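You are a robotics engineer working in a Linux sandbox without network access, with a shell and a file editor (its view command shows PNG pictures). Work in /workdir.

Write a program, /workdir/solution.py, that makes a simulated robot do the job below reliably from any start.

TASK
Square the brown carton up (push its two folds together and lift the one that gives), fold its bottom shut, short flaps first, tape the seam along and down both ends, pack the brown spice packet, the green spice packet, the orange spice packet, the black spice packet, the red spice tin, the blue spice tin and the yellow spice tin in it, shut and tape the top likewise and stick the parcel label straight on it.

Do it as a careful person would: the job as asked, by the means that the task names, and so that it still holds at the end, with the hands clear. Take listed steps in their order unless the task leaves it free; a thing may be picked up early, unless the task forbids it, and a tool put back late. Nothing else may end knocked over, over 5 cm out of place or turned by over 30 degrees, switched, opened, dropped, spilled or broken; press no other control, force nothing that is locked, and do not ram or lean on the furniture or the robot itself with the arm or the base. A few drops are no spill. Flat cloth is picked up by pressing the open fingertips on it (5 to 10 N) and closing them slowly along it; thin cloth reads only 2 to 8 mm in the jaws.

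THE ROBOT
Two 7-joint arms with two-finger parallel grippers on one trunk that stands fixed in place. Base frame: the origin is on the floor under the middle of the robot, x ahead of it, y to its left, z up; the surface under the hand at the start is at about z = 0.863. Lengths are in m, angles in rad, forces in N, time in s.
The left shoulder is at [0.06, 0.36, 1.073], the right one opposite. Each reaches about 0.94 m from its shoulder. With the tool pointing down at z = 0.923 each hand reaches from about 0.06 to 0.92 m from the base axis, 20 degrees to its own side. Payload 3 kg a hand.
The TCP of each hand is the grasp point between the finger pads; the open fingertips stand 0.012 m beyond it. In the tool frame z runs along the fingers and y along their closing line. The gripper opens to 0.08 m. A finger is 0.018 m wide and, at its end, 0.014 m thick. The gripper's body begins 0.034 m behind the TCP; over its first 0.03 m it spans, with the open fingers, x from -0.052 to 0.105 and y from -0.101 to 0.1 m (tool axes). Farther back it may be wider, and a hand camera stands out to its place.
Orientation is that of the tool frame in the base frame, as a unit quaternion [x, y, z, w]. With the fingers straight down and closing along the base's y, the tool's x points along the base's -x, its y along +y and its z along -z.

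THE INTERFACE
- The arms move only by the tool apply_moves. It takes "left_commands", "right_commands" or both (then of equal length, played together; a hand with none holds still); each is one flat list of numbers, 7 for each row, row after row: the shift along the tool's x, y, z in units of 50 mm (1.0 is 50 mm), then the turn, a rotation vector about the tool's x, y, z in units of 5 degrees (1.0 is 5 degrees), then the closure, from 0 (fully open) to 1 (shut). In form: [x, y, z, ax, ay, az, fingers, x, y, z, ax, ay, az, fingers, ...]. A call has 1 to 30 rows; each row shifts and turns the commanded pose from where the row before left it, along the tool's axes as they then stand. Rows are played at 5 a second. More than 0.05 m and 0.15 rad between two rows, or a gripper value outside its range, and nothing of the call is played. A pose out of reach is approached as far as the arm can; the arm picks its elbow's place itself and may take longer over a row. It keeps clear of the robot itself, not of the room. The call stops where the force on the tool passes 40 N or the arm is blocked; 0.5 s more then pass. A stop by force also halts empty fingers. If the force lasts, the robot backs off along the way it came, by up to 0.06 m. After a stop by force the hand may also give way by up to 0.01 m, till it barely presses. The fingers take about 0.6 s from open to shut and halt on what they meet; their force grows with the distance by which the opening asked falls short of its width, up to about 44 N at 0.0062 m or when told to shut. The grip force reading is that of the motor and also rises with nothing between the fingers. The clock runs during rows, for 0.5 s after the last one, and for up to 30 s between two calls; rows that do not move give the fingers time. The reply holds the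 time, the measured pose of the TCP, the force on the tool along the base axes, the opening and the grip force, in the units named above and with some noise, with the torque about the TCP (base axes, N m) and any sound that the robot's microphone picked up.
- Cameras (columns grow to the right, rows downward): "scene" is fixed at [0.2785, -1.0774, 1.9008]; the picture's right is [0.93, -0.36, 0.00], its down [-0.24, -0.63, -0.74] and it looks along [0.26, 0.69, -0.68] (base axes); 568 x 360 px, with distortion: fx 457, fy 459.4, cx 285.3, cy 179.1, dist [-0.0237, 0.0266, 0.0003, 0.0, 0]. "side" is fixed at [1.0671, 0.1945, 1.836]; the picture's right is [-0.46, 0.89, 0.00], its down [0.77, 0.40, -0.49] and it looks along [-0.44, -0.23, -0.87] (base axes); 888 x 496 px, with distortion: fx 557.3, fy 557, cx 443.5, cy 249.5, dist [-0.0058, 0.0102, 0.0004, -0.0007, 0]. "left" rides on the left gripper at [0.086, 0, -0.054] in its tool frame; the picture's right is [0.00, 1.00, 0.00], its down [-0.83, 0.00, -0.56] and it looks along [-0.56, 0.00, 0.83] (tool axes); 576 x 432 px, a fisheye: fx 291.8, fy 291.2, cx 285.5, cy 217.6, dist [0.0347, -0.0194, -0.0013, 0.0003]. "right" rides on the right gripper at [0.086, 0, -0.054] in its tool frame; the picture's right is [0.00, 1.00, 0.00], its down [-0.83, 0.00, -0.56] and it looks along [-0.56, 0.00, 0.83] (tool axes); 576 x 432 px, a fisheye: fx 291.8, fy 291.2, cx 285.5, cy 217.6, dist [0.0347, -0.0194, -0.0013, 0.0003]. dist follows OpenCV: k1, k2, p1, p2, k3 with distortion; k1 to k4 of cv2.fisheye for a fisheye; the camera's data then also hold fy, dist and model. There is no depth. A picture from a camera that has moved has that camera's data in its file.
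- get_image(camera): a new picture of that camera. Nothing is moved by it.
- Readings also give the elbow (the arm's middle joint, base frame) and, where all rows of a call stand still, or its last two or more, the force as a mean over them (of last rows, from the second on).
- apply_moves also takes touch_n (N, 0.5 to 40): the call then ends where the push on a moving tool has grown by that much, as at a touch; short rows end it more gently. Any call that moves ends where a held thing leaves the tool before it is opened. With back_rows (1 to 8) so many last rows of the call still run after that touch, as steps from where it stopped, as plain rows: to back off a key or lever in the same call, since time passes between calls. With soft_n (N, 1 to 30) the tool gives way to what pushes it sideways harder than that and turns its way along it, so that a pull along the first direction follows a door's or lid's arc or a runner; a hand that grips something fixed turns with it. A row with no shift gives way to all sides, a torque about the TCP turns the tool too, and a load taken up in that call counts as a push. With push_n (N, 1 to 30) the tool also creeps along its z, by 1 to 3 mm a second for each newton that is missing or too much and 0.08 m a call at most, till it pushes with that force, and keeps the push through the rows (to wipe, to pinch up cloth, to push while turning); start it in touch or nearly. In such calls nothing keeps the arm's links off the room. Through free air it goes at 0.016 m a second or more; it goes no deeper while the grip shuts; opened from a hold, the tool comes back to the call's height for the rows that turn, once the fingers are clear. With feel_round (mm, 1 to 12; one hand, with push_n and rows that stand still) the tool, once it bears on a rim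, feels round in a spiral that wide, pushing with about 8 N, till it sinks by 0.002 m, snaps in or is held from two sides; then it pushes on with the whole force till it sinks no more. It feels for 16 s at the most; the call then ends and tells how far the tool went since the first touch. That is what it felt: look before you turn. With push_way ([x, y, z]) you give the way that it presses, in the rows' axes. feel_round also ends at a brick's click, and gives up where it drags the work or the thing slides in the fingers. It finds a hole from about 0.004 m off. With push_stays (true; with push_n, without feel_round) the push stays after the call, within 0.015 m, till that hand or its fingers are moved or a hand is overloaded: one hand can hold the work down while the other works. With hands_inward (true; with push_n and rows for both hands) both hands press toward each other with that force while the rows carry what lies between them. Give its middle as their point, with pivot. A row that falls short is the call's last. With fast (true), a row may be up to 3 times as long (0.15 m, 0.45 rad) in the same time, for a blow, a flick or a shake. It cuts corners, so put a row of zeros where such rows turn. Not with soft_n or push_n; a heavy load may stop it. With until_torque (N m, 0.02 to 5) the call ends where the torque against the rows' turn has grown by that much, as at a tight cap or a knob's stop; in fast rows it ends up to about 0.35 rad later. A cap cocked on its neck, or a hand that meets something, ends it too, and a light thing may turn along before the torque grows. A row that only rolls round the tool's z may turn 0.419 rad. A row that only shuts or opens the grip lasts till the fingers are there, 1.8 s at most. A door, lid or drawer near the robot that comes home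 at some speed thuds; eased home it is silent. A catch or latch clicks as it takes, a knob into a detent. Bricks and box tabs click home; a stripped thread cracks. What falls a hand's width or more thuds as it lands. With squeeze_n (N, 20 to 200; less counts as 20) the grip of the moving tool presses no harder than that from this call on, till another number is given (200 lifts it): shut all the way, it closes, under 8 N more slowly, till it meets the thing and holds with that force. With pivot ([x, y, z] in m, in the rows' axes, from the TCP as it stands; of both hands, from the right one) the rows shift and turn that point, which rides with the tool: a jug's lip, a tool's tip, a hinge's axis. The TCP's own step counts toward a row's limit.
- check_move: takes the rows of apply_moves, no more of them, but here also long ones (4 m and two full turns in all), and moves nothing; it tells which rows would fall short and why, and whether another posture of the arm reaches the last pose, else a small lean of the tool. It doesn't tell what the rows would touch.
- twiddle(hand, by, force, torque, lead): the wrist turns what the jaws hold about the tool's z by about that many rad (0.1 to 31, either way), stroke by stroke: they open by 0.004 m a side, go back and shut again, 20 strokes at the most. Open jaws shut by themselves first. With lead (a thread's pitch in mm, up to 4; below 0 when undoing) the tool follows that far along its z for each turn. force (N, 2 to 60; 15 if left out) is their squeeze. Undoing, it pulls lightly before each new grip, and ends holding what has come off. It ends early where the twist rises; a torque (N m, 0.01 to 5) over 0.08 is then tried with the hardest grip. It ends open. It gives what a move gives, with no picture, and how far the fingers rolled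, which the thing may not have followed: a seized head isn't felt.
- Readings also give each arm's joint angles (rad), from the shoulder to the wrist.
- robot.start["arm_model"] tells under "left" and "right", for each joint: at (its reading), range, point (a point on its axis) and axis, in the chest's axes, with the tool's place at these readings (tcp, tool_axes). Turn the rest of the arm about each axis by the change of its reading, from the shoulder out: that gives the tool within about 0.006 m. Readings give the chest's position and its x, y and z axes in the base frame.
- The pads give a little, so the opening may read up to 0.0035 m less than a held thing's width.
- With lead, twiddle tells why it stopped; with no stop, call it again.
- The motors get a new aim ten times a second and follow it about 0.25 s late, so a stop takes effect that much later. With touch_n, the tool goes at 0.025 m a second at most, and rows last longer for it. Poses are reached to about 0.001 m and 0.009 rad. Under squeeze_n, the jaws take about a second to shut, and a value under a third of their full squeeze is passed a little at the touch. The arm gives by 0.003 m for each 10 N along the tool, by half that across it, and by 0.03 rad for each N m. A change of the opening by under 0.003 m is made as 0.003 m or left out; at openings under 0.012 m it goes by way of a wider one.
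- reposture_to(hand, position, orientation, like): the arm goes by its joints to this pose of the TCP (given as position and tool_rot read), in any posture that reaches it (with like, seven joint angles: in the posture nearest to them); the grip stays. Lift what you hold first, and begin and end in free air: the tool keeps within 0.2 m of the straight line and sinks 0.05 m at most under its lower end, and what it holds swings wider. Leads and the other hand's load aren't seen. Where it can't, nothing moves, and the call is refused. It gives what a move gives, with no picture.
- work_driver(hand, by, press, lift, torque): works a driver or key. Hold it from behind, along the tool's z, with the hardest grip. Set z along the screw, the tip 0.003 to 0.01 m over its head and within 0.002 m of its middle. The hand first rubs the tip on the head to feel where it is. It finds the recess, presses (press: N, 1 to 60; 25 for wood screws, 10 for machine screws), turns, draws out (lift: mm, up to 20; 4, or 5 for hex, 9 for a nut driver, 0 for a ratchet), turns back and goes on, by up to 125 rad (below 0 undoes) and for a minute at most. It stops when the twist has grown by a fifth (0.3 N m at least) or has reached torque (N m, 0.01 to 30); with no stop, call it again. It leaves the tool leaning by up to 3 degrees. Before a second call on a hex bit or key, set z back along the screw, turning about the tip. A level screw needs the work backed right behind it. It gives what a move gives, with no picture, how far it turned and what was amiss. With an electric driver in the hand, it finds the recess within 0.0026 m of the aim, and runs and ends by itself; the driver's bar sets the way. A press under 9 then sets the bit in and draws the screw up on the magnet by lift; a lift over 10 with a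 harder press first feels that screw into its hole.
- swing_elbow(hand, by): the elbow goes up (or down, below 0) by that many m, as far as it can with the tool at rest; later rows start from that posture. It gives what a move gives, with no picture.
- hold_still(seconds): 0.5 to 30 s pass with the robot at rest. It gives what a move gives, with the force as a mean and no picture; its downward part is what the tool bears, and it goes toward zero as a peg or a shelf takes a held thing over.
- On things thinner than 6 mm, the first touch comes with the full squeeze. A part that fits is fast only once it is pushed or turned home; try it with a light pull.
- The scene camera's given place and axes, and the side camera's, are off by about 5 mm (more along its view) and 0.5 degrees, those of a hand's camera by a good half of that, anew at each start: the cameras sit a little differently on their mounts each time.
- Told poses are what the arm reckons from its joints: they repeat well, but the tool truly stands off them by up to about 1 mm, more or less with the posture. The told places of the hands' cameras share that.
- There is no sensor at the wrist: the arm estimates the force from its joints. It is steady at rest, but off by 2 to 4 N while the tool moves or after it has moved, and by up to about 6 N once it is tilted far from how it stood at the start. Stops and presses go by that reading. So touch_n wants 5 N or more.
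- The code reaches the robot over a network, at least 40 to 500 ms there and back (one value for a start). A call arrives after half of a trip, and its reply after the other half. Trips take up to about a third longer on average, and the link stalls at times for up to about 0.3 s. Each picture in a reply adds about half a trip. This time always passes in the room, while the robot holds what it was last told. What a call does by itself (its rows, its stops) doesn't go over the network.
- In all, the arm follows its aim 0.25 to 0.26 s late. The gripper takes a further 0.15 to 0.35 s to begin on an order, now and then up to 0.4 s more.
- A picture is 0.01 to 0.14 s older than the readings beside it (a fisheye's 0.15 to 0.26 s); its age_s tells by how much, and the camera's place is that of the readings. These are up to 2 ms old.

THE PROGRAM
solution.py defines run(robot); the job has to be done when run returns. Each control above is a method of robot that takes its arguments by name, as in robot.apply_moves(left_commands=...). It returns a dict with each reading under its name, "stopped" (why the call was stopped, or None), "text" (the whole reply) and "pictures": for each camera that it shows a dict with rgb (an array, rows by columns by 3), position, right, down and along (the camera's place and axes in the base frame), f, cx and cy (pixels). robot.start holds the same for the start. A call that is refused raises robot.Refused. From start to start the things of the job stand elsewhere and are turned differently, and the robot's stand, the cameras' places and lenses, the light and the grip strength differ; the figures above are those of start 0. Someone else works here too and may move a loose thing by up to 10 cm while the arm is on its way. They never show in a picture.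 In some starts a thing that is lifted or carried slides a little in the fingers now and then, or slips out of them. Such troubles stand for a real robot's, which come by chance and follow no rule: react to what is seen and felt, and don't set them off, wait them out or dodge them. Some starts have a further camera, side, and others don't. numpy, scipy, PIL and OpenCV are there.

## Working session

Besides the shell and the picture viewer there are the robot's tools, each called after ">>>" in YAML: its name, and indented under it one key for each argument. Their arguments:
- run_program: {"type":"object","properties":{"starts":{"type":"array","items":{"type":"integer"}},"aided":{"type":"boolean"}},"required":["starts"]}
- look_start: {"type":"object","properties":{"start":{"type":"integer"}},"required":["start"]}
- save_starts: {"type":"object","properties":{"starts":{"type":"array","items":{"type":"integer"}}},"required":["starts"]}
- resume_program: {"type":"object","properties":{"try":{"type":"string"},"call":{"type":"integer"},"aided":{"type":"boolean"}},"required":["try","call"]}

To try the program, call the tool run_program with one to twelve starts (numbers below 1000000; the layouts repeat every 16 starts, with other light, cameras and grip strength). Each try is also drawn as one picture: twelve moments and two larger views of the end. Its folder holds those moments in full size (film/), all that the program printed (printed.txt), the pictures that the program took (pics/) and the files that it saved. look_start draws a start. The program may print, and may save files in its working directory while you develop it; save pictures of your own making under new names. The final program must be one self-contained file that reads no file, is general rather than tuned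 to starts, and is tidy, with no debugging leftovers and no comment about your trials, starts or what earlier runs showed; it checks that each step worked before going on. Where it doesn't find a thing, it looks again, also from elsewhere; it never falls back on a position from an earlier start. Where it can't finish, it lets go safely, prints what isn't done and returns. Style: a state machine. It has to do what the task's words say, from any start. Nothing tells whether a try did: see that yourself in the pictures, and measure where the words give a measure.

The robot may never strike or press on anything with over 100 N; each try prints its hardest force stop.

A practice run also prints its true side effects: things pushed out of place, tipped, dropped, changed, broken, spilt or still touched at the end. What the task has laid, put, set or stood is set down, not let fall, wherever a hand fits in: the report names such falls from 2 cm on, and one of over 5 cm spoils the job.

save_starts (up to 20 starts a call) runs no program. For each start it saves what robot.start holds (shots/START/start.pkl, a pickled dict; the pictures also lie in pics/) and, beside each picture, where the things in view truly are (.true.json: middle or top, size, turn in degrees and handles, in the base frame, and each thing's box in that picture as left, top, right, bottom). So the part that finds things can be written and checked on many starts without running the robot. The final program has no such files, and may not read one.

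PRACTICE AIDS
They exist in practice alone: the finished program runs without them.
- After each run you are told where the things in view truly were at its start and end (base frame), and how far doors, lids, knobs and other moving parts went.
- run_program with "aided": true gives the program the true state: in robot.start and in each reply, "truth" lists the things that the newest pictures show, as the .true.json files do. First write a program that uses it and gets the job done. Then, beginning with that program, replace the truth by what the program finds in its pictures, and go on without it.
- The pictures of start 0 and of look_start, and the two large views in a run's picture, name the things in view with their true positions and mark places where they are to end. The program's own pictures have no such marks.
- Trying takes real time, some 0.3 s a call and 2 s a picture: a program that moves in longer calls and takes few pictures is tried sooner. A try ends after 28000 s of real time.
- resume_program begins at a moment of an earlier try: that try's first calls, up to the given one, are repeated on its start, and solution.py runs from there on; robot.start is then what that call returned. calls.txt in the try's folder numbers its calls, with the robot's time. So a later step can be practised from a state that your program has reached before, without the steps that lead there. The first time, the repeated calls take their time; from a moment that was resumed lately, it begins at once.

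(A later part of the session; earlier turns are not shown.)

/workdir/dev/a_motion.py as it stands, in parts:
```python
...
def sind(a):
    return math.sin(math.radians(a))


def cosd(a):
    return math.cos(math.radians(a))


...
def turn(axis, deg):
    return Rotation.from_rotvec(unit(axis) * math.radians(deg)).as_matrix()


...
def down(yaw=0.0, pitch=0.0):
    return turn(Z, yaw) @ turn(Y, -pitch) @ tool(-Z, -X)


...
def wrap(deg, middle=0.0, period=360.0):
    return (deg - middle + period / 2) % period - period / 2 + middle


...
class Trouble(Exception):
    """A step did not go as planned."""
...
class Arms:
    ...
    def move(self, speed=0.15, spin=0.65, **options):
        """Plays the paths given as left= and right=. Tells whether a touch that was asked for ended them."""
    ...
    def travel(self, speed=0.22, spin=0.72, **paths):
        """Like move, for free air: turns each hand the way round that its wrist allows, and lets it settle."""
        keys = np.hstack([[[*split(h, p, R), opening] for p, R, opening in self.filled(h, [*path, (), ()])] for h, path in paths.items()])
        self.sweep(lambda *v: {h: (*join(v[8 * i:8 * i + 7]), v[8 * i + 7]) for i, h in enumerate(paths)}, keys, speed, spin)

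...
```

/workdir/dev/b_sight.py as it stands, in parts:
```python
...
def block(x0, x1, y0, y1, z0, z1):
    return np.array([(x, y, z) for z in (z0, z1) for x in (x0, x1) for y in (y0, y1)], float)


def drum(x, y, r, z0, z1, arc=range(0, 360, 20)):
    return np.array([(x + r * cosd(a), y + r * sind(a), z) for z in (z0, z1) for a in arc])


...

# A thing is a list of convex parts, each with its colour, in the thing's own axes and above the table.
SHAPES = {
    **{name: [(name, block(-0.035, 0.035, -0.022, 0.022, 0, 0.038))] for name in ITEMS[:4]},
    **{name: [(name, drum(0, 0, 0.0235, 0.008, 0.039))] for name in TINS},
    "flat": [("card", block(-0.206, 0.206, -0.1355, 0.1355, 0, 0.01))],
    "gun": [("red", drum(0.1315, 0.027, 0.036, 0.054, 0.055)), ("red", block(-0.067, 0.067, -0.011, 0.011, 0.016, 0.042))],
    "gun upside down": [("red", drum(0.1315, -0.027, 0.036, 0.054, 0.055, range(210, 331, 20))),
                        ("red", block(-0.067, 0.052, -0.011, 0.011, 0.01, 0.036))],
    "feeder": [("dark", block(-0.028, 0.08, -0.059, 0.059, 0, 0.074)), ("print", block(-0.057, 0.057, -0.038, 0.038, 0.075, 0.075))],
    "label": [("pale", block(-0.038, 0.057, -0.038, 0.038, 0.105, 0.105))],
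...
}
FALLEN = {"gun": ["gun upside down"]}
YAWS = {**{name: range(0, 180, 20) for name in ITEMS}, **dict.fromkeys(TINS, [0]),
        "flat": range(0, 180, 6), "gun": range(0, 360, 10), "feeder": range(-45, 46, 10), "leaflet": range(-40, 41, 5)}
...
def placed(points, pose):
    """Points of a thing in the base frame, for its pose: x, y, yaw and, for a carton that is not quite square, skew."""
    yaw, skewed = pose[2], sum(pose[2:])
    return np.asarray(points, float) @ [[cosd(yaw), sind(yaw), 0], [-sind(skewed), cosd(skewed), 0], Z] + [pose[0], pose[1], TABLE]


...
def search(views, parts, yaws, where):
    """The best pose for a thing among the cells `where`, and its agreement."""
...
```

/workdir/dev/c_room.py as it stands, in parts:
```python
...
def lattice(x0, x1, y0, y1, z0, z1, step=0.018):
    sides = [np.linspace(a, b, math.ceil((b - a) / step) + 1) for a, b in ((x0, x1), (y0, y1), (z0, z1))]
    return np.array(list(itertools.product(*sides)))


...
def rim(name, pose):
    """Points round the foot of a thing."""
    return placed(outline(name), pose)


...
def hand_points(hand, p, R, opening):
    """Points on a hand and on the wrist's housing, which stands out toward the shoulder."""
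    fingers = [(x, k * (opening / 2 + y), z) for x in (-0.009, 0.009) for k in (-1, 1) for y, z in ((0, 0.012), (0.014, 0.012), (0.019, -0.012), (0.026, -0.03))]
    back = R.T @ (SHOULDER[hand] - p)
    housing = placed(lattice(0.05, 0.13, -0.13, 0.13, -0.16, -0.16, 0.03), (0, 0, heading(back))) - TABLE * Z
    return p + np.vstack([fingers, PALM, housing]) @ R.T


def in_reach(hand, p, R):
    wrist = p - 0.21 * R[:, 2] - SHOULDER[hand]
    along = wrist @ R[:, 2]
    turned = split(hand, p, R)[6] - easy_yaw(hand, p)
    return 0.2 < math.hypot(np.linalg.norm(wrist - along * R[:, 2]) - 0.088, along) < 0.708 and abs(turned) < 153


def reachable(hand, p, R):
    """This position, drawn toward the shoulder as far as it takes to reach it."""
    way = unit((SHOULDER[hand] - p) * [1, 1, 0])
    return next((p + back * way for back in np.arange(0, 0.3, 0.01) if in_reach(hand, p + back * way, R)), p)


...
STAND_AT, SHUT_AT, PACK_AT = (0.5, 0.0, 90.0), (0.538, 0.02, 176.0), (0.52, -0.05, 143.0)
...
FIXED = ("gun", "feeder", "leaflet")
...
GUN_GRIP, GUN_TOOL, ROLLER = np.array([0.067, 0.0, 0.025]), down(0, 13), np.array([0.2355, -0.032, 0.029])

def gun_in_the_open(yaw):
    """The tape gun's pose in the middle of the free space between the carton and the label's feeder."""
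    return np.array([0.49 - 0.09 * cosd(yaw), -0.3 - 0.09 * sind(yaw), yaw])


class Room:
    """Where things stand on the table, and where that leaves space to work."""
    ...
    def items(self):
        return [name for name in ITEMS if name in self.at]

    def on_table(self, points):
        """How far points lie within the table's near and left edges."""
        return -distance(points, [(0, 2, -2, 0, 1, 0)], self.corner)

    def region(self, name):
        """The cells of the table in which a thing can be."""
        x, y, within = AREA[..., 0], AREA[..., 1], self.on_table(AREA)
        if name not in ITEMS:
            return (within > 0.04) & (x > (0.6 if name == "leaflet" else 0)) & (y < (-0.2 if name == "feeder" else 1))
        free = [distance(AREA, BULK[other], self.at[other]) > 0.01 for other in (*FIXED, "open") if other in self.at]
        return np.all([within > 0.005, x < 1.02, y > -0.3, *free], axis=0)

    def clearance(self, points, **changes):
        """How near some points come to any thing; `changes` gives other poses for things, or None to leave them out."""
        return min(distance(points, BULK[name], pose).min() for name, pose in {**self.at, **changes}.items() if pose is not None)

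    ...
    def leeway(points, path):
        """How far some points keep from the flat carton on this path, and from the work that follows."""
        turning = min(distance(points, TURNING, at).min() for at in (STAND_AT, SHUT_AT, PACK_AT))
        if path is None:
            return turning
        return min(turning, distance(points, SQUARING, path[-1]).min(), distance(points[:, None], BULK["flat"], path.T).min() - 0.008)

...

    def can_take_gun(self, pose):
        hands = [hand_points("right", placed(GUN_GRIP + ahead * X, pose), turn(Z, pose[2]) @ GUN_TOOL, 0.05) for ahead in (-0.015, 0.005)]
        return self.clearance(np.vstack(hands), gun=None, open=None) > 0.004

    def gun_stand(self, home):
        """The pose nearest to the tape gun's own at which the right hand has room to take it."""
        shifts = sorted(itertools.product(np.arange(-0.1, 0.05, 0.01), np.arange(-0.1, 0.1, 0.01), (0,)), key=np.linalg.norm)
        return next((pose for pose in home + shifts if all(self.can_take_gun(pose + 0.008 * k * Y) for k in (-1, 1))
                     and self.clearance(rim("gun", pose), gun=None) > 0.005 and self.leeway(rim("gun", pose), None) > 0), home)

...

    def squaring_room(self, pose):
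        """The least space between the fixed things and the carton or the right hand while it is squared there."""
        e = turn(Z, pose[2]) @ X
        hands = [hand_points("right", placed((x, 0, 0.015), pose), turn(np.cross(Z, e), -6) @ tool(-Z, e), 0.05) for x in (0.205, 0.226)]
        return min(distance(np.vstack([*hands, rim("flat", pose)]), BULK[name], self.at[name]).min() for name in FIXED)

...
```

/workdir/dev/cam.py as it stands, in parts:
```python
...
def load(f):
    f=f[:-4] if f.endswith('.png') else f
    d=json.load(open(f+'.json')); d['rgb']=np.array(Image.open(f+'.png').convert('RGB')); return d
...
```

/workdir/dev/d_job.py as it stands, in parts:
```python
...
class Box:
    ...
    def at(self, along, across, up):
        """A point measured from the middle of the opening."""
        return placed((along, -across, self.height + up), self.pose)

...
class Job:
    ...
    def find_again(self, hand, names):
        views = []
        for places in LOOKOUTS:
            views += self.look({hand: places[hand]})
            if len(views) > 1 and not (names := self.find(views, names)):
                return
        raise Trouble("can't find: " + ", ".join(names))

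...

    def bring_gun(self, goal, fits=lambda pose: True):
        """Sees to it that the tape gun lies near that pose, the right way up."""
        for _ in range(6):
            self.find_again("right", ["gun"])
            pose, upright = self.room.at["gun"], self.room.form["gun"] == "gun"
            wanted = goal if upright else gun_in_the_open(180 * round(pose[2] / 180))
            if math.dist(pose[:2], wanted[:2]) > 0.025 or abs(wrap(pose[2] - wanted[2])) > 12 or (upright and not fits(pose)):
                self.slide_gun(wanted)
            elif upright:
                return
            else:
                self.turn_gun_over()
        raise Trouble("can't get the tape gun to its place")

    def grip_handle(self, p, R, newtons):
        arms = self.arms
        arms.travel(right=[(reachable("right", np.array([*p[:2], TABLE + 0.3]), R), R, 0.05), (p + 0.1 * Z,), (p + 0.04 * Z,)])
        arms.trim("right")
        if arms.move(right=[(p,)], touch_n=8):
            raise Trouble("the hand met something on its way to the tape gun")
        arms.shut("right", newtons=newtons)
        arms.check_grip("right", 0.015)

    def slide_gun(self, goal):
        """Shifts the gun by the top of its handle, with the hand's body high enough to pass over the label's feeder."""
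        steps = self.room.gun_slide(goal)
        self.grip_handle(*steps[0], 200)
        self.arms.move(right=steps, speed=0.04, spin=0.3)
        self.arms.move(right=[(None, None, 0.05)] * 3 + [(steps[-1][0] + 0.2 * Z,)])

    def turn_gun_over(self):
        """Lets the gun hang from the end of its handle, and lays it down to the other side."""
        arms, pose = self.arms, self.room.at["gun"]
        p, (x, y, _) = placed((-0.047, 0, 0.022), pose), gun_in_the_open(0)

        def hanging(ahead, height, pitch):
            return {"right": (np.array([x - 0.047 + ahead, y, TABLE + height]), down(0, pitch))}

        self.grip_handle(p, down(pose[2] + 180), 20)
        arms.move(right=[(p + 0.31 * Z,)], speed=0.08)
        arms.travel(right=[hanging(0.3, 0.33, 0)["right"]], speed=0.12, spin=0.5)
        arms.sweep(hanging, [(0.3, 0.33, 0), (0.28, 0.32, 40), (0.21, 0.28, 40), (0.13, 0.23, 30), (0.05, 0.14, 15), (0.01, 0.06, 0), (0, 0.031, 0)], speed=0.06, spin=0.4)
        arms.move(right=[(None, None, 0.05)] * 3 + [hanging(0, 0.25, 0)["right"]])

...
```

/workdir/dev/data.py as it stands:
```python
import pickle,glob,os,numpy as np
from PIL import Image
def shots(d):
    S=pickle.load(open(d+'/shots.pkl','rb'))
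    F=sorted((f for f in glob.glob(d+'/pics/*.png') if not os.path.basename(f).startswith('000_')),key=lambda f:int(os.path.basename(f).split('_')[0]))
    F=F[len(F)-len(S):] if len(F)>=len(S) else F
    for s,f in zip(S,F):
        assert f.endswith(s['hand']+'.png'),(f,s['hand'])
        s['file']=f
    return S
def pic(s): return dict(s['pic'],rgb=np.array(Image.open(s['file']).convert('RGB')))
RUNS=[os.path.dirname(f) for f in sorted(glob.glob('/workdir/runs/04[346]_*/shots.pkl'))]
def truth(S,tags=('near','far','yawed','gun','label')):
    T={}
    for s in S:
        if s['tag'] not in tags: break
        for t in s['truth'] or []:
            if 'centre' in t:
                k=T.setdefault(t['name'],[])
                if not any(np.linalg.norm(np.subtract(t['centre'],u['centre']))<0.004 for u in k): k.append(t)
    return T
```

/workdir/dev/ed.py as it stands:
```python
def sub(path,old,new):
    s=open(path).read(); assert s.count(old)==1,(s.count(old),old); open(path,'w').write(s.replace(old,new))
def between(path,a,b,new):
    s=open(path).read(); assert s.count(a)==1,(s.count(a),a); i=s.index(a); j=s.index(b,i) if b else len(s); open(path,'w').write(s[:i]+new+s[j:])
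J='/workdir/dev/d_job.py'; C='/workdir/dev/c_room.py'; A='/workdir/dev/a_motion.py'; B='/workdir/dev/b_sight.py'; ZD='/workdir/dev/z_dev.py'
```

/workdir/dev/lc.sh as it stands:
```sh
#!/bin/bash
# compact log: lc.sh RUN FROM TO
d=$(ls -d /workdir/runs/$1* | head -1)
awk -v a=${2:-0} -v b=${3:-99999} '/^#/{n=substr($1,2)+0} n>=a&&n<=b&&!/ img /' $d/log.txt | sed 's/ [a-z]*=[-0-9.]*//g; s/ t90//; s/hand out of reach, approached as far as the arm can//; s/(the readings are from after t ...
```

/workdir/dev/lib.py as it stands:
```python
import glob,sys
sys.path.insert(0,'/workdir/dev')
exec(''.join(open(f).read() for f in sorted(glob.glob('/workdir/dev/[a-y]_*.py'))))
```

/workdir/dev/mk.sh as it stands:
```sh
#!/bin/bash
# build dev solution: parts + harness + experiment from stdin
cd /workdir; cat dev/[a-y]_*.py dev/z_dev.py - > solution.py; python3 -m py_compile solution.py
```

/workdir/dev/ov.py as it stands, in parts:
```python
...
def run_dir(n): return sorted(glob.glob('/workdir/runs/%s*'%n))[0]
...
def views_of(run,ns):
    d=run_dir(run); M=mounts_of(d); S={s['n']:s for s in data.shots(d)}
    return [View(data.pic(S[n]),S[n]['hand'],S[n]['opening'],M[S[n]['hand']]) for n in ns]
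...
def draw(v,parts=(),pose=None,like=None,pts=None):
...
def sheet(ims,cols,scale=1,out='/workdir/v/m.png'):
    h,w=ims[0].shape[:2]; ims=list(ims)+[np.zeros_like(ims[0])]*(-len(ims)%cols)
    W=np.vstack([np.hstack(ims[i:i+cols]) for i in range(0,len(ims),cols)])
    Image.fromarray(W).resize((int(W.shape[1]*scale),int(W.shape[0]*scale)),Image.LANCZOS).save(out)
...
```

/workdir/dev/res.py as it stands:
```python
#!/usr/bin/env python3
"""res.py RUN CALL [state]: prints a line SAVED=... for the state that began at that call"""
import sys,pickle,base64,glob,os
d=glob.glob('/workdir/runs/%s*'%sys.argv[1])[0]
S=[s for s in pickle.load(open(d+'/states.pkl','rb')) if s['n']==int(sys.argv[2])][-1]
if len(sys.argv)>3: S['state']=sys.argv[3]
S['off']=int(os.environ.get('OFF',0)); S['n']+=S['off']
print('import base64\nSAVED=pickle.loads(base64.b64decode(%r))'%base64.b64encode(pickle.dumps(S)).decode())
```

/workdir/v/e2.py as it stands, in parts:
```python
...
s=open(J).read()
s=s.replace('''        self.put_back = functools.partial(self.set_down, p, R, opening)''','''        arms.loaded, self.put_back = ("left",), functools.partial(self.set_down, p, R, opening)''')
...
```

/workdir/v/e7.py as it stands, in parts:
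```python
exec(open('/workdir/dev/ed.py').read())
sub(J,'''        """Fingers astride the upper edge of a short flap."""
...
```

```bash
cd /workdir && C=1 W=170 dev/lc.sh 085_start27 131 190; ls runs/085_start27/pics | sed -n '1,200p' | grep -E '^(15|18|19)' | grep png | tr '\n' ' '
```

```text
#131 t315 R(0.561,-0.376,0.887) F(-1.8,-1.5,-0.2) o0.0221 C(0.531,-0.071,0.999) y-4 
#132 t317 R(0.561,-0.376,0.988) F(0.3,-1.1,-3.6) o0.0221 C(0.531,-0.071,0.999) y-4 
#133 t324 R(0.641,0.014,1.340) F(-1.2,-3.7,-4.8) o0.0221 C(0.531,-0.071,0.999) y-4 
#134 t327 R(0.733,0.006,1.154) F(-0.8,-4.9,-3.7) o0.0221 C(0.531,-0.071,0.999) y-4 
#135 t328 R(0.733,0.006,1.154) F(-0.9,-4.9,-3.7) o0.0221 C(0.531,-0.071,0.999) y-4 
#136 t334 R(0.710,0.008,1.222) F(0.2,-4.3,-2.8) o0.0226 C(0.531,-0.071,0.999) y-4 heard: rip, rip
#137 t337 R(0.615,0.016,1.235) F(-0.7,-4.4,-0.8) o0.0221 C(0.531,-0.071,0.999) y-4 
#138 t338 R(0.615,0.016,1.235) F(-1.4,-4.4,3.5) o0.0221 C(0.531,-0.071,0.999) y-4 heard: rip
#139 t339 R(0.615,0.015,1.235) F(-1.3,-3.4,4.0) o0.0221 C(0.531,-0.071,0.999) y-4 
#140 t341 R(0.615,0.015,1.235) F(-1.2,-3.9,6.2) o0.0221 C(0.531,-0.071,0.999) y-4 
#141 t343 R(0.548,0.020,1.235) F(0.1,-3.5,7.6) o0.0221 C(0.531,-0.071,0.999) y-4 heard: rip
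#142 t348 L(0.511,0.082,1.067) F(-2.0,-1.2,8.1) o0.0796 C(0.531,-0.071,0.999) y-4 
#143 t350 L(0.511,0.082,1.067) F(-3.9,-1.0,16.6) o0.0796 C(0.531,-0.071,0.999) y-4 
#144 t352 R(0.459,0.027,1.182) F(-1.3,-3.9,4.6) o0.0221 C(0.531,-0.071,0.999) y-4 
#145 t356 R(0.304,0.040,1.181) F(0.5,-4.3,3.5) o0.0221 C(0.531,-0.071,0.999) y-4 heard: rip, rip, rip
#146 t359 R(0.272,0.043,1.163) F(-1.4,-3.8,-3.5) o0.0221 C(0.531,-0.071,0.999) y-4 
#147 t362 R(0.285,0.042,1.111) F(-4.4,-4.3,-3.1) o0.0224 C(0.531,-0.071,0.999) y-4 heard: rip, rip
#148 t365 R(0.255,0.045,1.231) F(-0.6,-3.9,-3.9) o0.0224 C(0.531,-0.071,0.999) y-4 heard: snap
#149 t367 L(0.520,0.201,1.169) F(-0.3,-0.2,0.2) o0.0801 C(0.531,-0.071,0.999) y-4 
#150 t370 R(0.435,-0.244,1.145) F(-2.3,-5.0,-2.8) o0.0224 C(0.531,-0.071,0.999) y-4 
#151 t373 R(0.473,-0.288,1.081) F(0.2,-2.0,1.2) o0.0000 C(0.534,-0.038,0.999) y-8 STOP:stopped in row 9 (right hand): the held thing left the tool; the commanded pose is 
!! tape: the held thing has slipped out
#153 t375 L(0.522,0.220,1.203) F(0.0,0.2,0.8) o0.0801 C(0.570,0.043,0.999) y4 
#154 t378 R(0.462,-0.311,1.112) F(-0.3,-1.3,-0.9) o0.0151 C(0.570,0.043,0.999) y4 
#155 t378 L(0.522,0.220,1.203) F(-0.4,0.0,0.7) o0.0801 C(0.570,0.043,0.999) y4 
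#156 t380 R(0.462,-0.311,1.143) F(-0.1,-1.9,-0.5) o0.0151 C(0.570,0.043,0.999) y4 
== tape (bottom, try 1) @156
#157 t383 L(0.530,0.210,1.312) F(-0.2,0.4,-0.4) o0.0801 R(0.530,-0.209,1.311) F(-1.2,-2.8,-0.1) o0.0801 C(0.570,0.043,0.999) y4 
#160 reposture_to t386 R(0.530,-0.210,1.312) F(-0.4,-2.5,1.2) o0.0801 J(0.47,-0.24,-0.27,1.77,0.31,1.53,-1.36) C(0.570,0.043,0.999) y4 
-- carton (0.564,0.128,183.426) key 90 err(-0,-2,-0.6)
#161 t391 R(0.466,-0.279,1.253) F(-0.1,-1.0,-0.1) o0.0801 C(0.570,0.043,0.999) y4 
#163 t394 R(0.661,-0.400,1.231) F(0.4,-0.5,-0.3) o0.0801 C(0.570,0.043,0.999) y4 
.. found gun upside down(0.434,0.022,-1.956) 
#165 t402 R(0.393,0.022,0.942) F(0.2,-1.2,0.7) o0.0499 C(0.570,0.043,0.999) y4 
#166 t404 R(0.394,0.023,0.943) F(-0.4,-1.1,0.3) o0.0499 C(0.570,0.043,0.999) y4 
#167 t406 R(0.394,0.023,0.902) F(0.0,-2.1,-0.2) o0.0499 C(0.571,0.044,0.999) y4 
#168 t408 R(0.394,0.023,0.902) F(-0.1,-3.1,0.0) o0.0221 C(0.571,0.045,0.999) y4 
#169 t415 R(0.370,-0.204,0.903) F(-0.3,0.1,-0.1) o0.0218 C(0.572,0.046,0.999) y5 
#170 t418 R(0.359,-0.299,0.903) F(0.3,-1.5,-0.3) o0.0218 C(0.572,0.046,0.999) y5 
#171 t421 R(0.360,-0.299,1.104) F(1.0,-1.3,-1.4) o0.0499 C(0.572,0.046,0.999) y5 
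#172 t424 R(0.466,-0.278,1.254) F(-0.3,-2.0,-0.4) o0.0798 C(0.572,0.046,0.999) y5 
#174 t426 R(0.662,-0.398,1.231) F(0.2,-1.0,0.3) o0.0798 C(0.572,0.046,0.999) y5 
.. found gun upside down(0.401,-0.296,1.111) 
#176 t435 R(0.353,-0.295,1.075) F(-0.2,-1.6,-0.3) o0.0499 C(0.572,0.046,0.999) y5 
#177 t438 R(0.354,-0.296,0.926) F(1.2,-0.4,0.0) o0.0499 C(0.572,0.046,0.999) y5 
#178 t439 R(0.353,-0.296,0.924) F(0.6,-0.5,0.0) o0.0499 C(0.572,0.046,0.999) y5 
#179 t441 R(0.353,-0.296,0.884) F(-0.1,-0.6,-0.5) o0.0499 C(0.572,0.046,0.999) y5 
#180 t445 R(0.353,-0.296,0.884) F(-0.2,-0.6,-0.6) o0.0221 C(0.572,0.046,0.999) y5 
#181 t450 R(0.353,-0.296,1.195) F(0.1,-1.1,-4.5) o0.0221 C(0.572,0.046,0.999) y5 
#182 t456 R(0.623,-0.299,1.192) F(0.3,-0.7,-4.2) o0.0218 C(0.572,0.046,0.999) y5 
#183 t458 R(0.652,-0.299,1.192) F(-1.1,-0.9,-4.0) o0.0218 C(0.572,0.046,0.999) y5 
#184 t461 R(0.626,-0.299,1.179) F(0.0,-0.9,0.5) o0.0099 C(0.572,0.046,0.999) y5 STOP:stopped in row 11 (right hand): the held thing left the tool; the commanded pose is n
!! tape: the held thing has slipped out
#186 t463 L(0.529,0.225,1.349) F(-0.4,0.5,0.2) o0.0801 C(0.572,0.046,0.999) y5 
#187 t466 R(0.599,-0.299,1.209) F(-0.1,-0.5,-0.1) o0.0151 C(0.572,0.046,0.999) y5 
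#188 t467 L(0.529,0.225,1.349) F(-0.4,0.4,0.5) o0.0801 C(0.572,0.046,0.999) y5 
#189 t468 R(0.599,-0.299,1.209) F(0.0,-0.3,0.0) o0.0151 C(0.572,0.046,0.999) y5 
== tape (bottom, try 2) @189
#190 t471 L(0.530,0.210,1.312) F(-1.0,0.1,0.5) o0.0801 R(0.530,-0.209,1.312) F(-0.4,-1.5,0.6) o0.0801 C(0.572,0.046,0.999) y5 
150_right.png 156_right.png 159_right.png 186_scene.png 192_left.png 193_right.png 196_right.png 199_right.png 
```

```bash
cd /workdir && cat > v/t2.py <<'E'
exec(open('/workdir/dev/ov.py').read())
d=run_dir('085_start27'); ns=[s['n'] for s in data.shots(d) if 186<s['n']<206 and s['hand']!='scene']; print(ns)
sheet([draw(v) for v in views_of('085_start27',ns[:4])],2,1.1)
E
python3 v/t2.py
```

```text
[191, 192, 194, 196]
```

View /workdir/v/m.png

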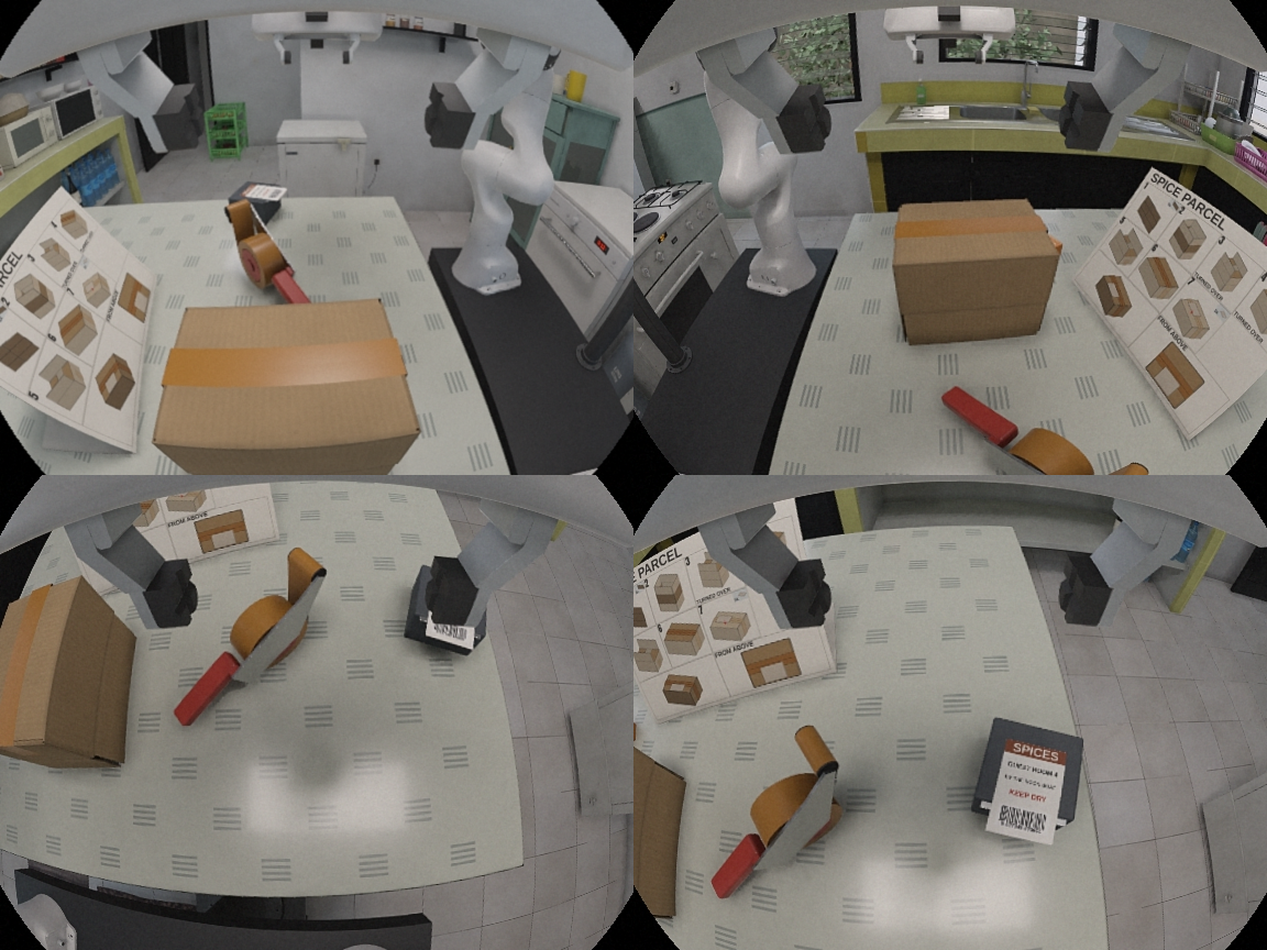

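```bash
cd /workdir && grep -E '^(!!|\.\. (found )?gun|==|--)' runs/085_start24/log.txt | awk '/== tape/{p=1} /== flip/{exit} p' | cut -c1-120 | head -32; grep STOP runs/085_start24/log.txt | grep -v 'as was asked' | cut -c1-120
```

```text
== tape (bottom, try 0) @99
.. found gun(0.574,-0.430,5.827) 
.. gun moved (-1,1,-0) score 0.86
.. gun moved (-1,-0,0) score 0.84
!! tape: the held thing has slipped out
== tape (bottom, try 1) @139
-- carton (0.544,0.017,175.984,-1.652) key 90 err(2,-0,-0.0)
.. found gun(0.461,-0.302,8.793) 
.. found gun(0.574,-0.419,6.150) 
.. found gun(0.574,-0.419,6.085) 
.. found gun(0.574,-0.419,5.712) 
.. found gun(0.575,-0.419,5.800) 
.. found gun(0.575,-0.419,5.748) 
!! tape: can't get the tape gun to its place
== tape (bottom, try 2) @208
-- carton (0.544,0.017,176.154,-1.711) key 90 err(2,0,0.2)
.. found gun(0.574,-0.418,5.508) 
-- carton (0.545,0.016,175.789,-2.241) key 90 err(2,-1,-0.2)
-- tape 22 23 20 20 32 28 28 28 29 30 30 31 31 30 28 34
#134  t346 R(0.4919,-0.3104,1.0508) F(0.9,1.5,-0.3) o0.0000 C(0.536,-0.070,0.999) y-4 t90 bbf=90.3 bw=91.8 fbf=90.2 lbf=
#330  t769 L(0.7255,0.3340,0.9631) F(0.9,-0.7,-1.3) o0.0384 C(0.469,-0.124,0.915) y141 t90 bbf=90.1 btf=1.2 bw=91.8 ftf=
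#427  t960 L(0.5539,0.3507,0.9690) F(0.8,-0.1,-1.2) o0.0429 C(0.470,-0.124,0.915) y141 t90 btf=1.0 bw=91.8 ftf=1.0 ltf=-
```

```bash
cd /workdir && W=130 dev/lc.sh 085_start24 145 172; cat > v/t2.py <<'E'
exec(open('/workdir/dev/ov.py').read())
S=[s for s in pickle.load(open(run_dir('085_start24')+'/states.pkl','rb')) if s['n']==139][0]
r=Room(); r.at=S['at']; r.form=S['form']; home=S['job']['gun_home']; print(home,r.gun_stand(home),r.at['feeder'])
for p in (home,r.gun_stand(home),(0.574,-0.419,6.15),(0.575,-0.419,5.75),(0.574,-0.418,5.5)):
    hands=[hand_points("right", placed(GUN_GRIP + ahead * X, p), turn(Z, p[2]) @ GUN_TOOL, 0.05) for ahead in (-0.015, 0.005)]
    print(p,r.clearance(np.vstack(hands), gun=None, open=None))
E
python3 v/t2.py
```

```text
#146 t365 R(0.661,-0.399,1.230) F(1.3,1.8,-0.8) o0.0798  
.. found gun(0.461,-0.302,8.793) 
#148 t372 R(0.516,-0.293,0.950) F(0.5,0.4,-0.9) o0.0498  
#149 t373 R(0.515,-0.293,0.950) F(1.0,0.5,-1.1) o0.0498  
#150 t375 R(0.514,-0.293,0.910) F(0.2,0.8,0.8) o0.0498  
#151 t378 R(0.514,-0.293,0.910) F(0.3,0.6,0.6) o0.0217  
#152 t383 R(0.628,-0.413,0.910) F(-0.3,2.1,-0.5) o0.0217  
#153 t387 R(0.628,-0.414,1.110) F(-0.5,1.6,-1.6) o0.0498  
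#154 t390 R(0.464,-0.280,1.253) F(0.7,1.4,1.3) o0.0798  
#156 t393 R(0.660,-0.400,1.231) F(0.6,1.4,-0.8) o0.0798  
.. found gun(0.574,-0.419,6.150) 
#158 t399 R(0.628,-0.412,0.950) F(-0.2,2.2,1.8) o0.0498  
#159 t400 R(0.628,-0.412,0.950) F(-0.2,2.2,1.9) o0.0498  
#160 t402 R(0.629,-0.412,0.911) F(-0.5,1.3,0.7) o0.0498  
#161 t404 R(0.628,-0.413,0.911) F(0.0,0.5,-1.2) o0.0217  
#162 t406 R(0.629,-0.414,0.910) F(-1.3,1.5,-0.9) o0.0217  
#163 t409 R(0.628,-0.415,1.111) F(0.9,0.6,-0.8) o0.0498  
#164 t411 R(0.464,-0.281,1.253) F(1.4,1.1,-0.6) o0.0798  
#166 t414 R(0.661,-0.401,1.231) F(0.9,2.0,-0.9) o0.0798  
.. found gun(0.574,-0.419,6.085) 
#168 t420 R(0.629,-0.413,0.950) F(1.0,0.2,0.4) o0.0498  
#169 t421 R(0.628,-0.412,0.949) F(1.3,0.0,0.5) o0.0498  
#170 t424 R(0.628,-0.412,0.910) F(0.9,1.3,0.8) o0.0498  
#171 t426 R(0.628,-0.412,0.910) F(-0.6,2.0,3.2) o0.0217  
#172 t427 R(0.628,-0.414,0.910) F(-0.2,2.2,-1.2) o0.0217  
[ 0.57428352 -0.43001913  5.80034801] [ 0.57428352 -0.42001913  5.80034801] [ 0.69592382 -0.56739251  3.414033  ]
[ 0.57428352 -0.43001913  5.80034801] 0.004128334533108478
[ 0.57428352 -0.42001913  5.80034801] 0.00353282590638513
(0.574, -0.419, 6.15) 0.0031716259202126617
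(0.575, -0.419, 5.75) 0.002841934578190382
(0.574, -0.418, 5.5) 0.00421154337552491
```

```bash
cd /workdir && python3 - <<'E'
exec(open('dev/ed.py').read())
between(C,"    def can_take_gun(self, pose):","    def squaring_room",'''    def can_take_gun(self, pose, space=0.003):
        hands = [hand_points("right", placed(GUN_GRIP + ahead * X, pose), turn(Z, pose[2]) @ GUN_TOOL, 0.05) for ahead in (-0.015, -0.005, 0.005)]
        return self.clearance(np.vstack(hands), gun=None, open=None) > space

    def gun_stand(self, home):
        """The pose nearest to the tape gun's own at which the right hand has room to take it."""
        shifts = sorted(itertools.product(np.arange(-0.1, 0.05, 0.01), np.arange(-0.1, 0.1, 0.01), (0,)), key=np.linalg.norm)
        return next((pose for pose in home + shifts if all(self.can_take_gun(pose + 0.006 * k * Y, 0.008) for k in (-1, 0, 1))
                     and self.clearance(rim("gun", pose), gun=None) > 0.005 and self.leeway(rim("gun", pose), None) > 0), home)

    def gun_slide(self, goal):
        """The right hand's poses for sliding the tape gun there by its handle. Wide turns are made in the open."""
        start = self.at["gun"]
        yaws = np.linspace(start[2], wrap(goal[2], start[2]), 8)
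        turning = [gun_in_the_open(yaw) for yaw in yaws] if np.ptp(yaws) > 25 else []
        poses, best = [start, *turning, (*goal[:2], yaws[-1])], (-np.inf, None)
        for (x, height), twist in itertools.product(HANDLE[self.form["gun"]], (0, 180)):
            steps = [(placed((x, 0, height), pose), down(pose[2] + twist)) for pose in poses]
            space = min(self.clearance(hand_points("right", *step, 0.05), gun=None) for step in steps)
            reach = np.cumprod([in_reach("right", *step) for step in steps])
            best = max(best, (min(space, 0.004) + 0.01 * reach.mean() + reach[0] + x / 100, steps[:max(reach.sum(), 1)]), key=lambda b: b[0])
        return best[1]

    def gun_tipping(self):
        """The right hand's poses for tipping the tape gun off its edge onto its plate, if there is room for that."""
        pose, k = self.at["gun"], HUB_SIDE[self.form["gun"]]
        fall = placed(lattice(0.05, 0.24, -0.19, 0, 0.02, 0.02) * [1, k, 1], pose)
        for twist in (0, 180):
            steps = [(placed((0.125, k * y, 0.102), pose), down(pose[2] + twist)) for y in (0.062, -0.03)]
            points = np.vstack([fall, *(hand_points("right", *step, 0) for step in steps)])
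            if all(in_reach("right", *step) for step in steps) and min(self.clearance(points, gun=None), self.on_table(fall).min()) > 0.005:
                return steps
        return None

''')
sub(C,"""

def gun_in_the_open""","""# For each way that the gun may lie: places along its handle, and heights, at which it can be slid.
HANDLE = {"gun": [(x, 0.047) for x in (0.055, 0.035, 0, -0.04)], "gun upside down": [(x, 0.04) for x in (0.035, 0, -0.04)],
          **dict.fromkeys(HUB_SIDE, [(-0.045, 0.021)])}


def gun_in_the_open""")
sub(B,'''# A thing is a list''','''def on_edge(hub_side):
    """The tape gun standing on its edge, with the roll's hub to the left (1) or right (-1)."""
    pitch = {1: 20, -1: -6.6}[hub_side]
    axes = np.array([(cosd(pitch), sind(pitch), 0), (0, 0, hub_side), hub_side * np.array([sind(pitch), -cosd(pitch), 0])])
    parts = [("orange", drum(0.1315, 0.027, 0.053, 0.004, 0.054)), ("red", block(-0.067, 0.067, -0.011, 0.011, 0.016, 0.042))]
    return [(colour, (corners - (-0.067, 0.011 * hub_side, 0.029)) @ axes.T - 0.067 * X) for colour, corners in parts]


HUB_SIDE = {"gun on its roll": 1, "gun on its roller": -1}
# A thing is a list''')
sub(B,'''    "feeder": [("dark"''','''    **{form: on_edge(side) for form, side in HUB_SIDE.items()},
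    "feeder": [("dark"''')
sub(B,'''FALLEN = {"gun": ["gun upside down"]}''','''FALLEN = {"gun": ["gun upside down", *HUB_SIDE]}''')
between(J,"    def bring_gun(","    def grip_handle",'''    def bring_gun(self, goal, fits=lambda pose: True):
        """Sees to it that the tape gun lies near that pose, the right way up."""
        room = self.room
        for _ in range(10):
            self.find_again("right", ["gun"])
            pose, form = room.at["gun"], room.form["gun"]
            wanted = goal if form == "gun" else gun_in_the_open(wrap(90 if form in HUB_SIDE else 0, pose[2], 180))
            there = math.dist(pose[:2], wanted[:2]) < 0.025 and abs(wrap(pose[2] - wanted[2])) < 12
            if form in HUB_SIDE and (steps := room.gun_tipping()):
                self.tip_gun(*steps)
            elif form == "gun upside down" and there:
                self.turn_gun_over()
            elif form == "gun" and there and fits(pose):
                return
            else:
                self.slide_gun(wanted)
        raise Trouble("can't get the tape gun to its place")

''')
sub(J,'''    def turn_gun_over(self):''','''    def tip_gun(self, start, end):
        arms, (p, R) = self.arms, start
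        arms.travel(right=[(reachable("right", p + 0.2 * Z, R), R, 0.0), (p + 0.08 * Z,)])
        if arms.move(right=[start], touch_n=8):
            raise Trouble("the hand met something on its way to the tape gun")
        arms.move(right=[end], speed=0.03)
        arms.move(right=[(reachable("right", end[0] + 0.2 * Z, R),)])

    def turn_gun_over(self):''')
E
cat > v/t2.py <<'E'
exec(open('/workdir/dev/ov.py').read())
import time,re
L=pickle.load(open('/workdir/v/layouts2.pkl','rb'))
for k,(at,c) in L.items():
    r=Room(); r.at=at; r.corner=c; print(k,r.can_take_gun(at['gun']),np.round((r.gun_stand(at['gun'])-at['gun'])[:2]*100),end='; ')
print()
def test(run,ns):
    vs=views_of(run,ns); r=Room(); r.corner=(0.2,0.5,2); o=[]; t=time.time()
    for f in ['gun',*FALLEN['gun']]:
        p,s=search(vs,SHAPES[f],YAWS['gun'],r.region('gun')); o.append((s,f,p))
    print(run,ns,'%.0fs'%(time.time()-t),*['%s %.2f'%(f[4:],s) for s,f,p in o],np.round(max(o)[2],3)); return vs,max(o)
vs,(s,f,p)=test('085_start27',[194,196]); ims=[draw(v,SHAPES[f],p) for v in vs]+[draw(v,like='orange') for v in vs]
test('085_start27',[162,164]);test('085_start27',[173,175]);test('085_start24',[145,147]);test('085_start24',[155,157])
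sheet(ims,4,0.6)
E
python3 v/t2.py
```

```text
0 False [0. 0.]; 1 True [-0. -0.]; 2 True [-0. -0.]; 3 True [ 0. -0.]; 4 True [-0. -1.]; 5 True [-0.  1.]; 6 True [-0. -0.]; 7 True [ 0. -1.]; 8 True [-4. -0.]; 9 True [-0. -0.]; 10 True [-0. -0.]; 11 True [-2. -0.]; 12 True [-0. -0.]; 13 True [-0. -1.]; 14 False [0. 4.]; 15 True [ 0. -0.]; 
085_start27 [194, 196] 3s  0.26 upside down 0.21 on its roll 0.46 on its roller 0.27 [ 5.68000e-01 -1.16000e-01  3.10332e+02]
085_start27 [162, 164] 3s  0.21 upside down 0.51 on its roll 0.26 on its roller 0.27 [ 0.434  0.022 -1.956]
085_start27 [173, 175] 3s  0.29 upside down 0.54 on its roll 0.21 on its roller 0.22 [ 0.401 -0.296  1.111]
085_start24 [145, 147] 4s  0.68 upside down 0.24 on its roll 0.18 on its roller 0.25 [ 0.461 -0.302  8.793]
085_start24 [155, 157] 3s  0.66 upside down 0.40 on its roll 0.19 on its roller 0.29 [ 0.574 -0.419  6.15 ]
```

View /workdir/v/m.png

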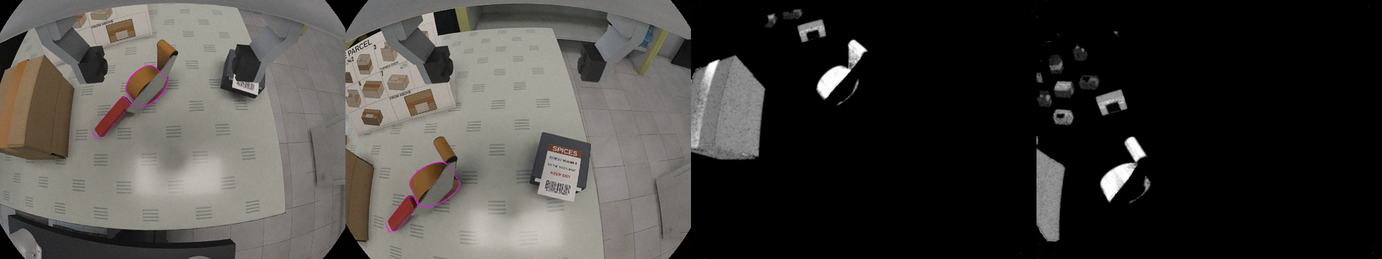

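```bash
cd /workdir && cat > v/t2.py <<'E'
exec(open('/workdir/dev/lib.py').read())
import pickle
L=pickle.load(open('/workdir/v/layouts2.pkl','rb'))
for k in (0,8,14):
    at,c=L[k]; r=Room(); r.at=at; r.corner=c; home=at['gun']; print(np.round(home,3),np.round(at['feeder'],3))
    for dy in np.arange(0.06,-0.03,-0.01):
        o=''
        for dx in np.arange(-0.1,0.05,0.01):
            pose=home+[dx,dy,0]
            hands = [hand_points("right", placed(GUN_GRIP + ahead * X, pose), turn(Z, pose[2]) @ GUN_TOOL, 0.05) for ahead in (-0.015, -0.005, 0.005)]
            o+='%4.0f%s'%(1e3*r.clearance(np.vstack(hands), gun=None, open=None),'g' if r.clearance(rim("gun", pose), gun=None) <= 0.005 else 'l' if r.leeway(rim("gun", pose), None) <= 0 else ' ')
        print('%5.2f'%dy,o)
E
python3 v/t2.py
```

```text
[ 0.641 -0.421  4.786] [ 0.665 -0.546 11.274]
 0.06    1g   1g   1g   1g   1g   1g   1g   1g   1g   1g   1g   1g   1g   1g   1g   1 
 0.05    1g   1g   1g   1g   1g   1g   1g   1g   1g   1g   1g   1g   1g   1g   1g   1 
 0.04    8g   8g   7g   6g   5g   5g   5g   5g   3g   1g  -1g  -2g  -2g  -3g  -4g  -2 
 0.03    9g   7g   5g   3g   1g  -1g  -3g  -5g  -7g  -9g  -9g -10g -12g -12g -13g  -4 
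 0.02   -0g  -3g  -5g  -7g  -9g -11g -13g -15g -15g -17g -18g -20g -20g -21g -15   -5 
 0.01    1g  -8g -15g -15g -17g -18g -20g -21g -21g -21g -21g -21g -21g -21  -17   -7 
-0.00    1g  -6g -15g -15g -18g -20g -21g -21g -21g -21g -21g -21g -21g -21  -19   -9 
-0.01   -9  -11  -15  -15g -18g -20g -21g -21g -21g -21g -21g -21  -21  -21  -21  -11 
-0.02  -15g -18g -18g -21  -21  -21  -21  -21  -21  -21  -21  -21  -21  -21  -21  -13 
[ 0.574 -0.43   5.8  ] [ 0.696 -0.567  3.414]
 0.06   78   70   62g  54g  51g  49g  48g  45g  40g  32g  24g  16g   8g   5g   5g   1g
 0.05   82   76   68g  60g  52g  51g  48g  48g  44g  38g  30g  22g  14g   6g   5g   5g
 0.04   88   80   74   66g  58g  51g  50g  43g  36g  31g  29g  28g  20g  12g   8g   9g
 0.03   85   76   68   60   53g  48g  44g  37g  28g  22g  19g  18g  17g  16g  15g  14g
 0.02   80   71   62   54   46   39g  34g  32g  23g  14g   9g   8g   7g   6g   5g   4 
 0.01   77   67   58   49   40   32   25g  22g  21g  12g   4g  -2g  -3g  -4g  -5   -6 
-0.00   75   65   55   45   36   26   18   12   11g  10g   4g  -6g -13  -14  -15  -15 
-0.01   74   64   54   44   34   24   14    6    1   -0   -1   -5  -15  -15  -18  -20 
-0.02   74   64   54   44   34   24   14    6   -4  -10  -11  -12  -15  -15  -18  -19 
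[ 0.682 -0.472 -3.174] [ 0.678 -0.613  0.486]
 0.06   18g  20g  22g  24g  25g  25g  25   25   27   28   30   32   34   36   37   39 
 0.05   25g  25   26   27   28   28   28   28   27   27   27   28   28   29   29   30 
 0.04   18   18   18   18   18   18   18   18   17   17   17   18   18   19   19   20 
 0.03    8    8    8    8    8    8    8    8    8    8    7    8    9    9    9   10 
 0.02   -2   -2   -2   -2   -2   -2   -2   -2   -2   -2   -3   -2   -1   -1   -0    0 
 0.01   -3  -12  -12  -12  -12  -12  -12  -12  -12  -12  -12  -11  -11  -10  -10    0 
-0.00   -4  -13  -15  -18  -18  -21  -21  -21  -21  -21  -21  -20  -20  -20  -10    0 
-0.01  -11  -14  -15  -18  -18  -21  -21  -21  -21  -21  -21  -21  -21  -20  -10   -0 
-0.02  -18  -18  -19  -19  -19  -21  -21  -21  -21  -21  -21  -21  -21  -20  -10   -0 
```

```bash
cd /workdir && cat > v/t2.py <<'E'
exec(open('/workdir/dev/lib.py').read())
import pickle
L=pickle.load(open('/workdir/v/layouts2.pkl','rb'))
for k,(at,c) in L.items():
    r=Room(); r.at={n:at[n] for n in FIXED}; r.at['open']=np.array(SHUT_AT); r.corner=c; g=r.gun_stand(at['gun']); print(k,r.can_take_gun(at['gun']),r.can_take_gun(g,0.008),np.round((g-at['gun'])[:2]*100),end='; ')
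E
python3 v/t2.py; cat v/h_slip.py; cat v/h_push.py | head -20
```

```text
0 False True [-3.  5.]; 1 True True [-0. -0.]; 2 True True [-0. -0.]; 3 True True [ 0. -0.]; 4 True True [-0. -0.]; 5 True True [-0.  1.]; 6 True True [-0. -0.]; 7 True True [ 0. -0.]; 8 True True [-1.  1.]; 9 True True [-0. -0.]; 10 True True [-0. -0.]; 11 True True [-0. -0.]; 12 True True [-0. -0.]; 13 True True [-0. -0.]; 14 False True [0. 4.]; 15 True True [ 0. -0.]; def hook(j,r):
    j.gun_home=j.room.at['gun']; j.lifted=set(); j.attempt=0
    # (where: n across, e along) at which the fingers are opened, once per item
    plan={'orange':(0.03,-0.01),'black':(0.03,0.0),'red':(-0.02,0.01),'yellow':(0.035,0.0)}
    ri=j.reach_in
    def reach_in(lane,along):
        name=ITEMS[len(j.packed)]
        if name in plan and j.arms.loaded:
            n,e=plan.pop(name); R=j.arms.aim['left'][1]
            j.arms.move(left=[(j.box.at(e,n,0.25-j.box.height),turn(Z,12)@R)]); j.arms.move(left=[(None,None,0.08)]*4); j.arms.loaded=(); raise Slipped('test')
        h=ri(lane,along); log('.. reach',name,lane,'%.3f %.3f'%(along,h)); return h
    j.reach_in=reach_in
    def search2(views,parts,yaws,where):
        p,s=_search(views,parts,yaws,where)
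        if j.attempt and parts[0][0] in ('not card',ITEMS[min(6,len(j.packed))]): log('.. search',parts[0][0],len(views),f3(p),'%.2f'%s)
        return p,s
    globals()['search']=search2
    def place():
        j.look({"left": (j.box.at(0, 0, 0.23), j.box.pose[2] + 90, 0)}); raise Halt
    j.place=place
_search=search
def run(robot): dev(robot,SAVED,hook=hook)
def hook(j,r):
    j.gun_home=j.room.at['gun']; j.lifted=set(); j.attempt=0; j.slots={k:list(v) for k,v in SLOTS.items()}
    tape=j.tape; goals=[(0.53,0.1,135),(0.55,0.06,215)]
    def knock():
        if not goals: j.tape=tape; return tape()
        home=SHUT_AT
        globals()['SHUT_AT']=np.array(goals.pop(0),float)
        try: j.push_back()
        except Trouble as e: log('!! away',e)
        finally: globals()['SHUT_AT']=home
        j.box=Box(home,j.box.height)
        j.push_back()
        return 'tape'
    j.tape=knock
def run(robot): dev(robot,SAVED,until='pack',hook=hook)
```

```bash
cd /workdir && (dev/res.py 085_start27 189; echo "def run(robot): dev(robot,SAVED,until='flip')") | dev/mk.sh
```

```text
(no output)
```

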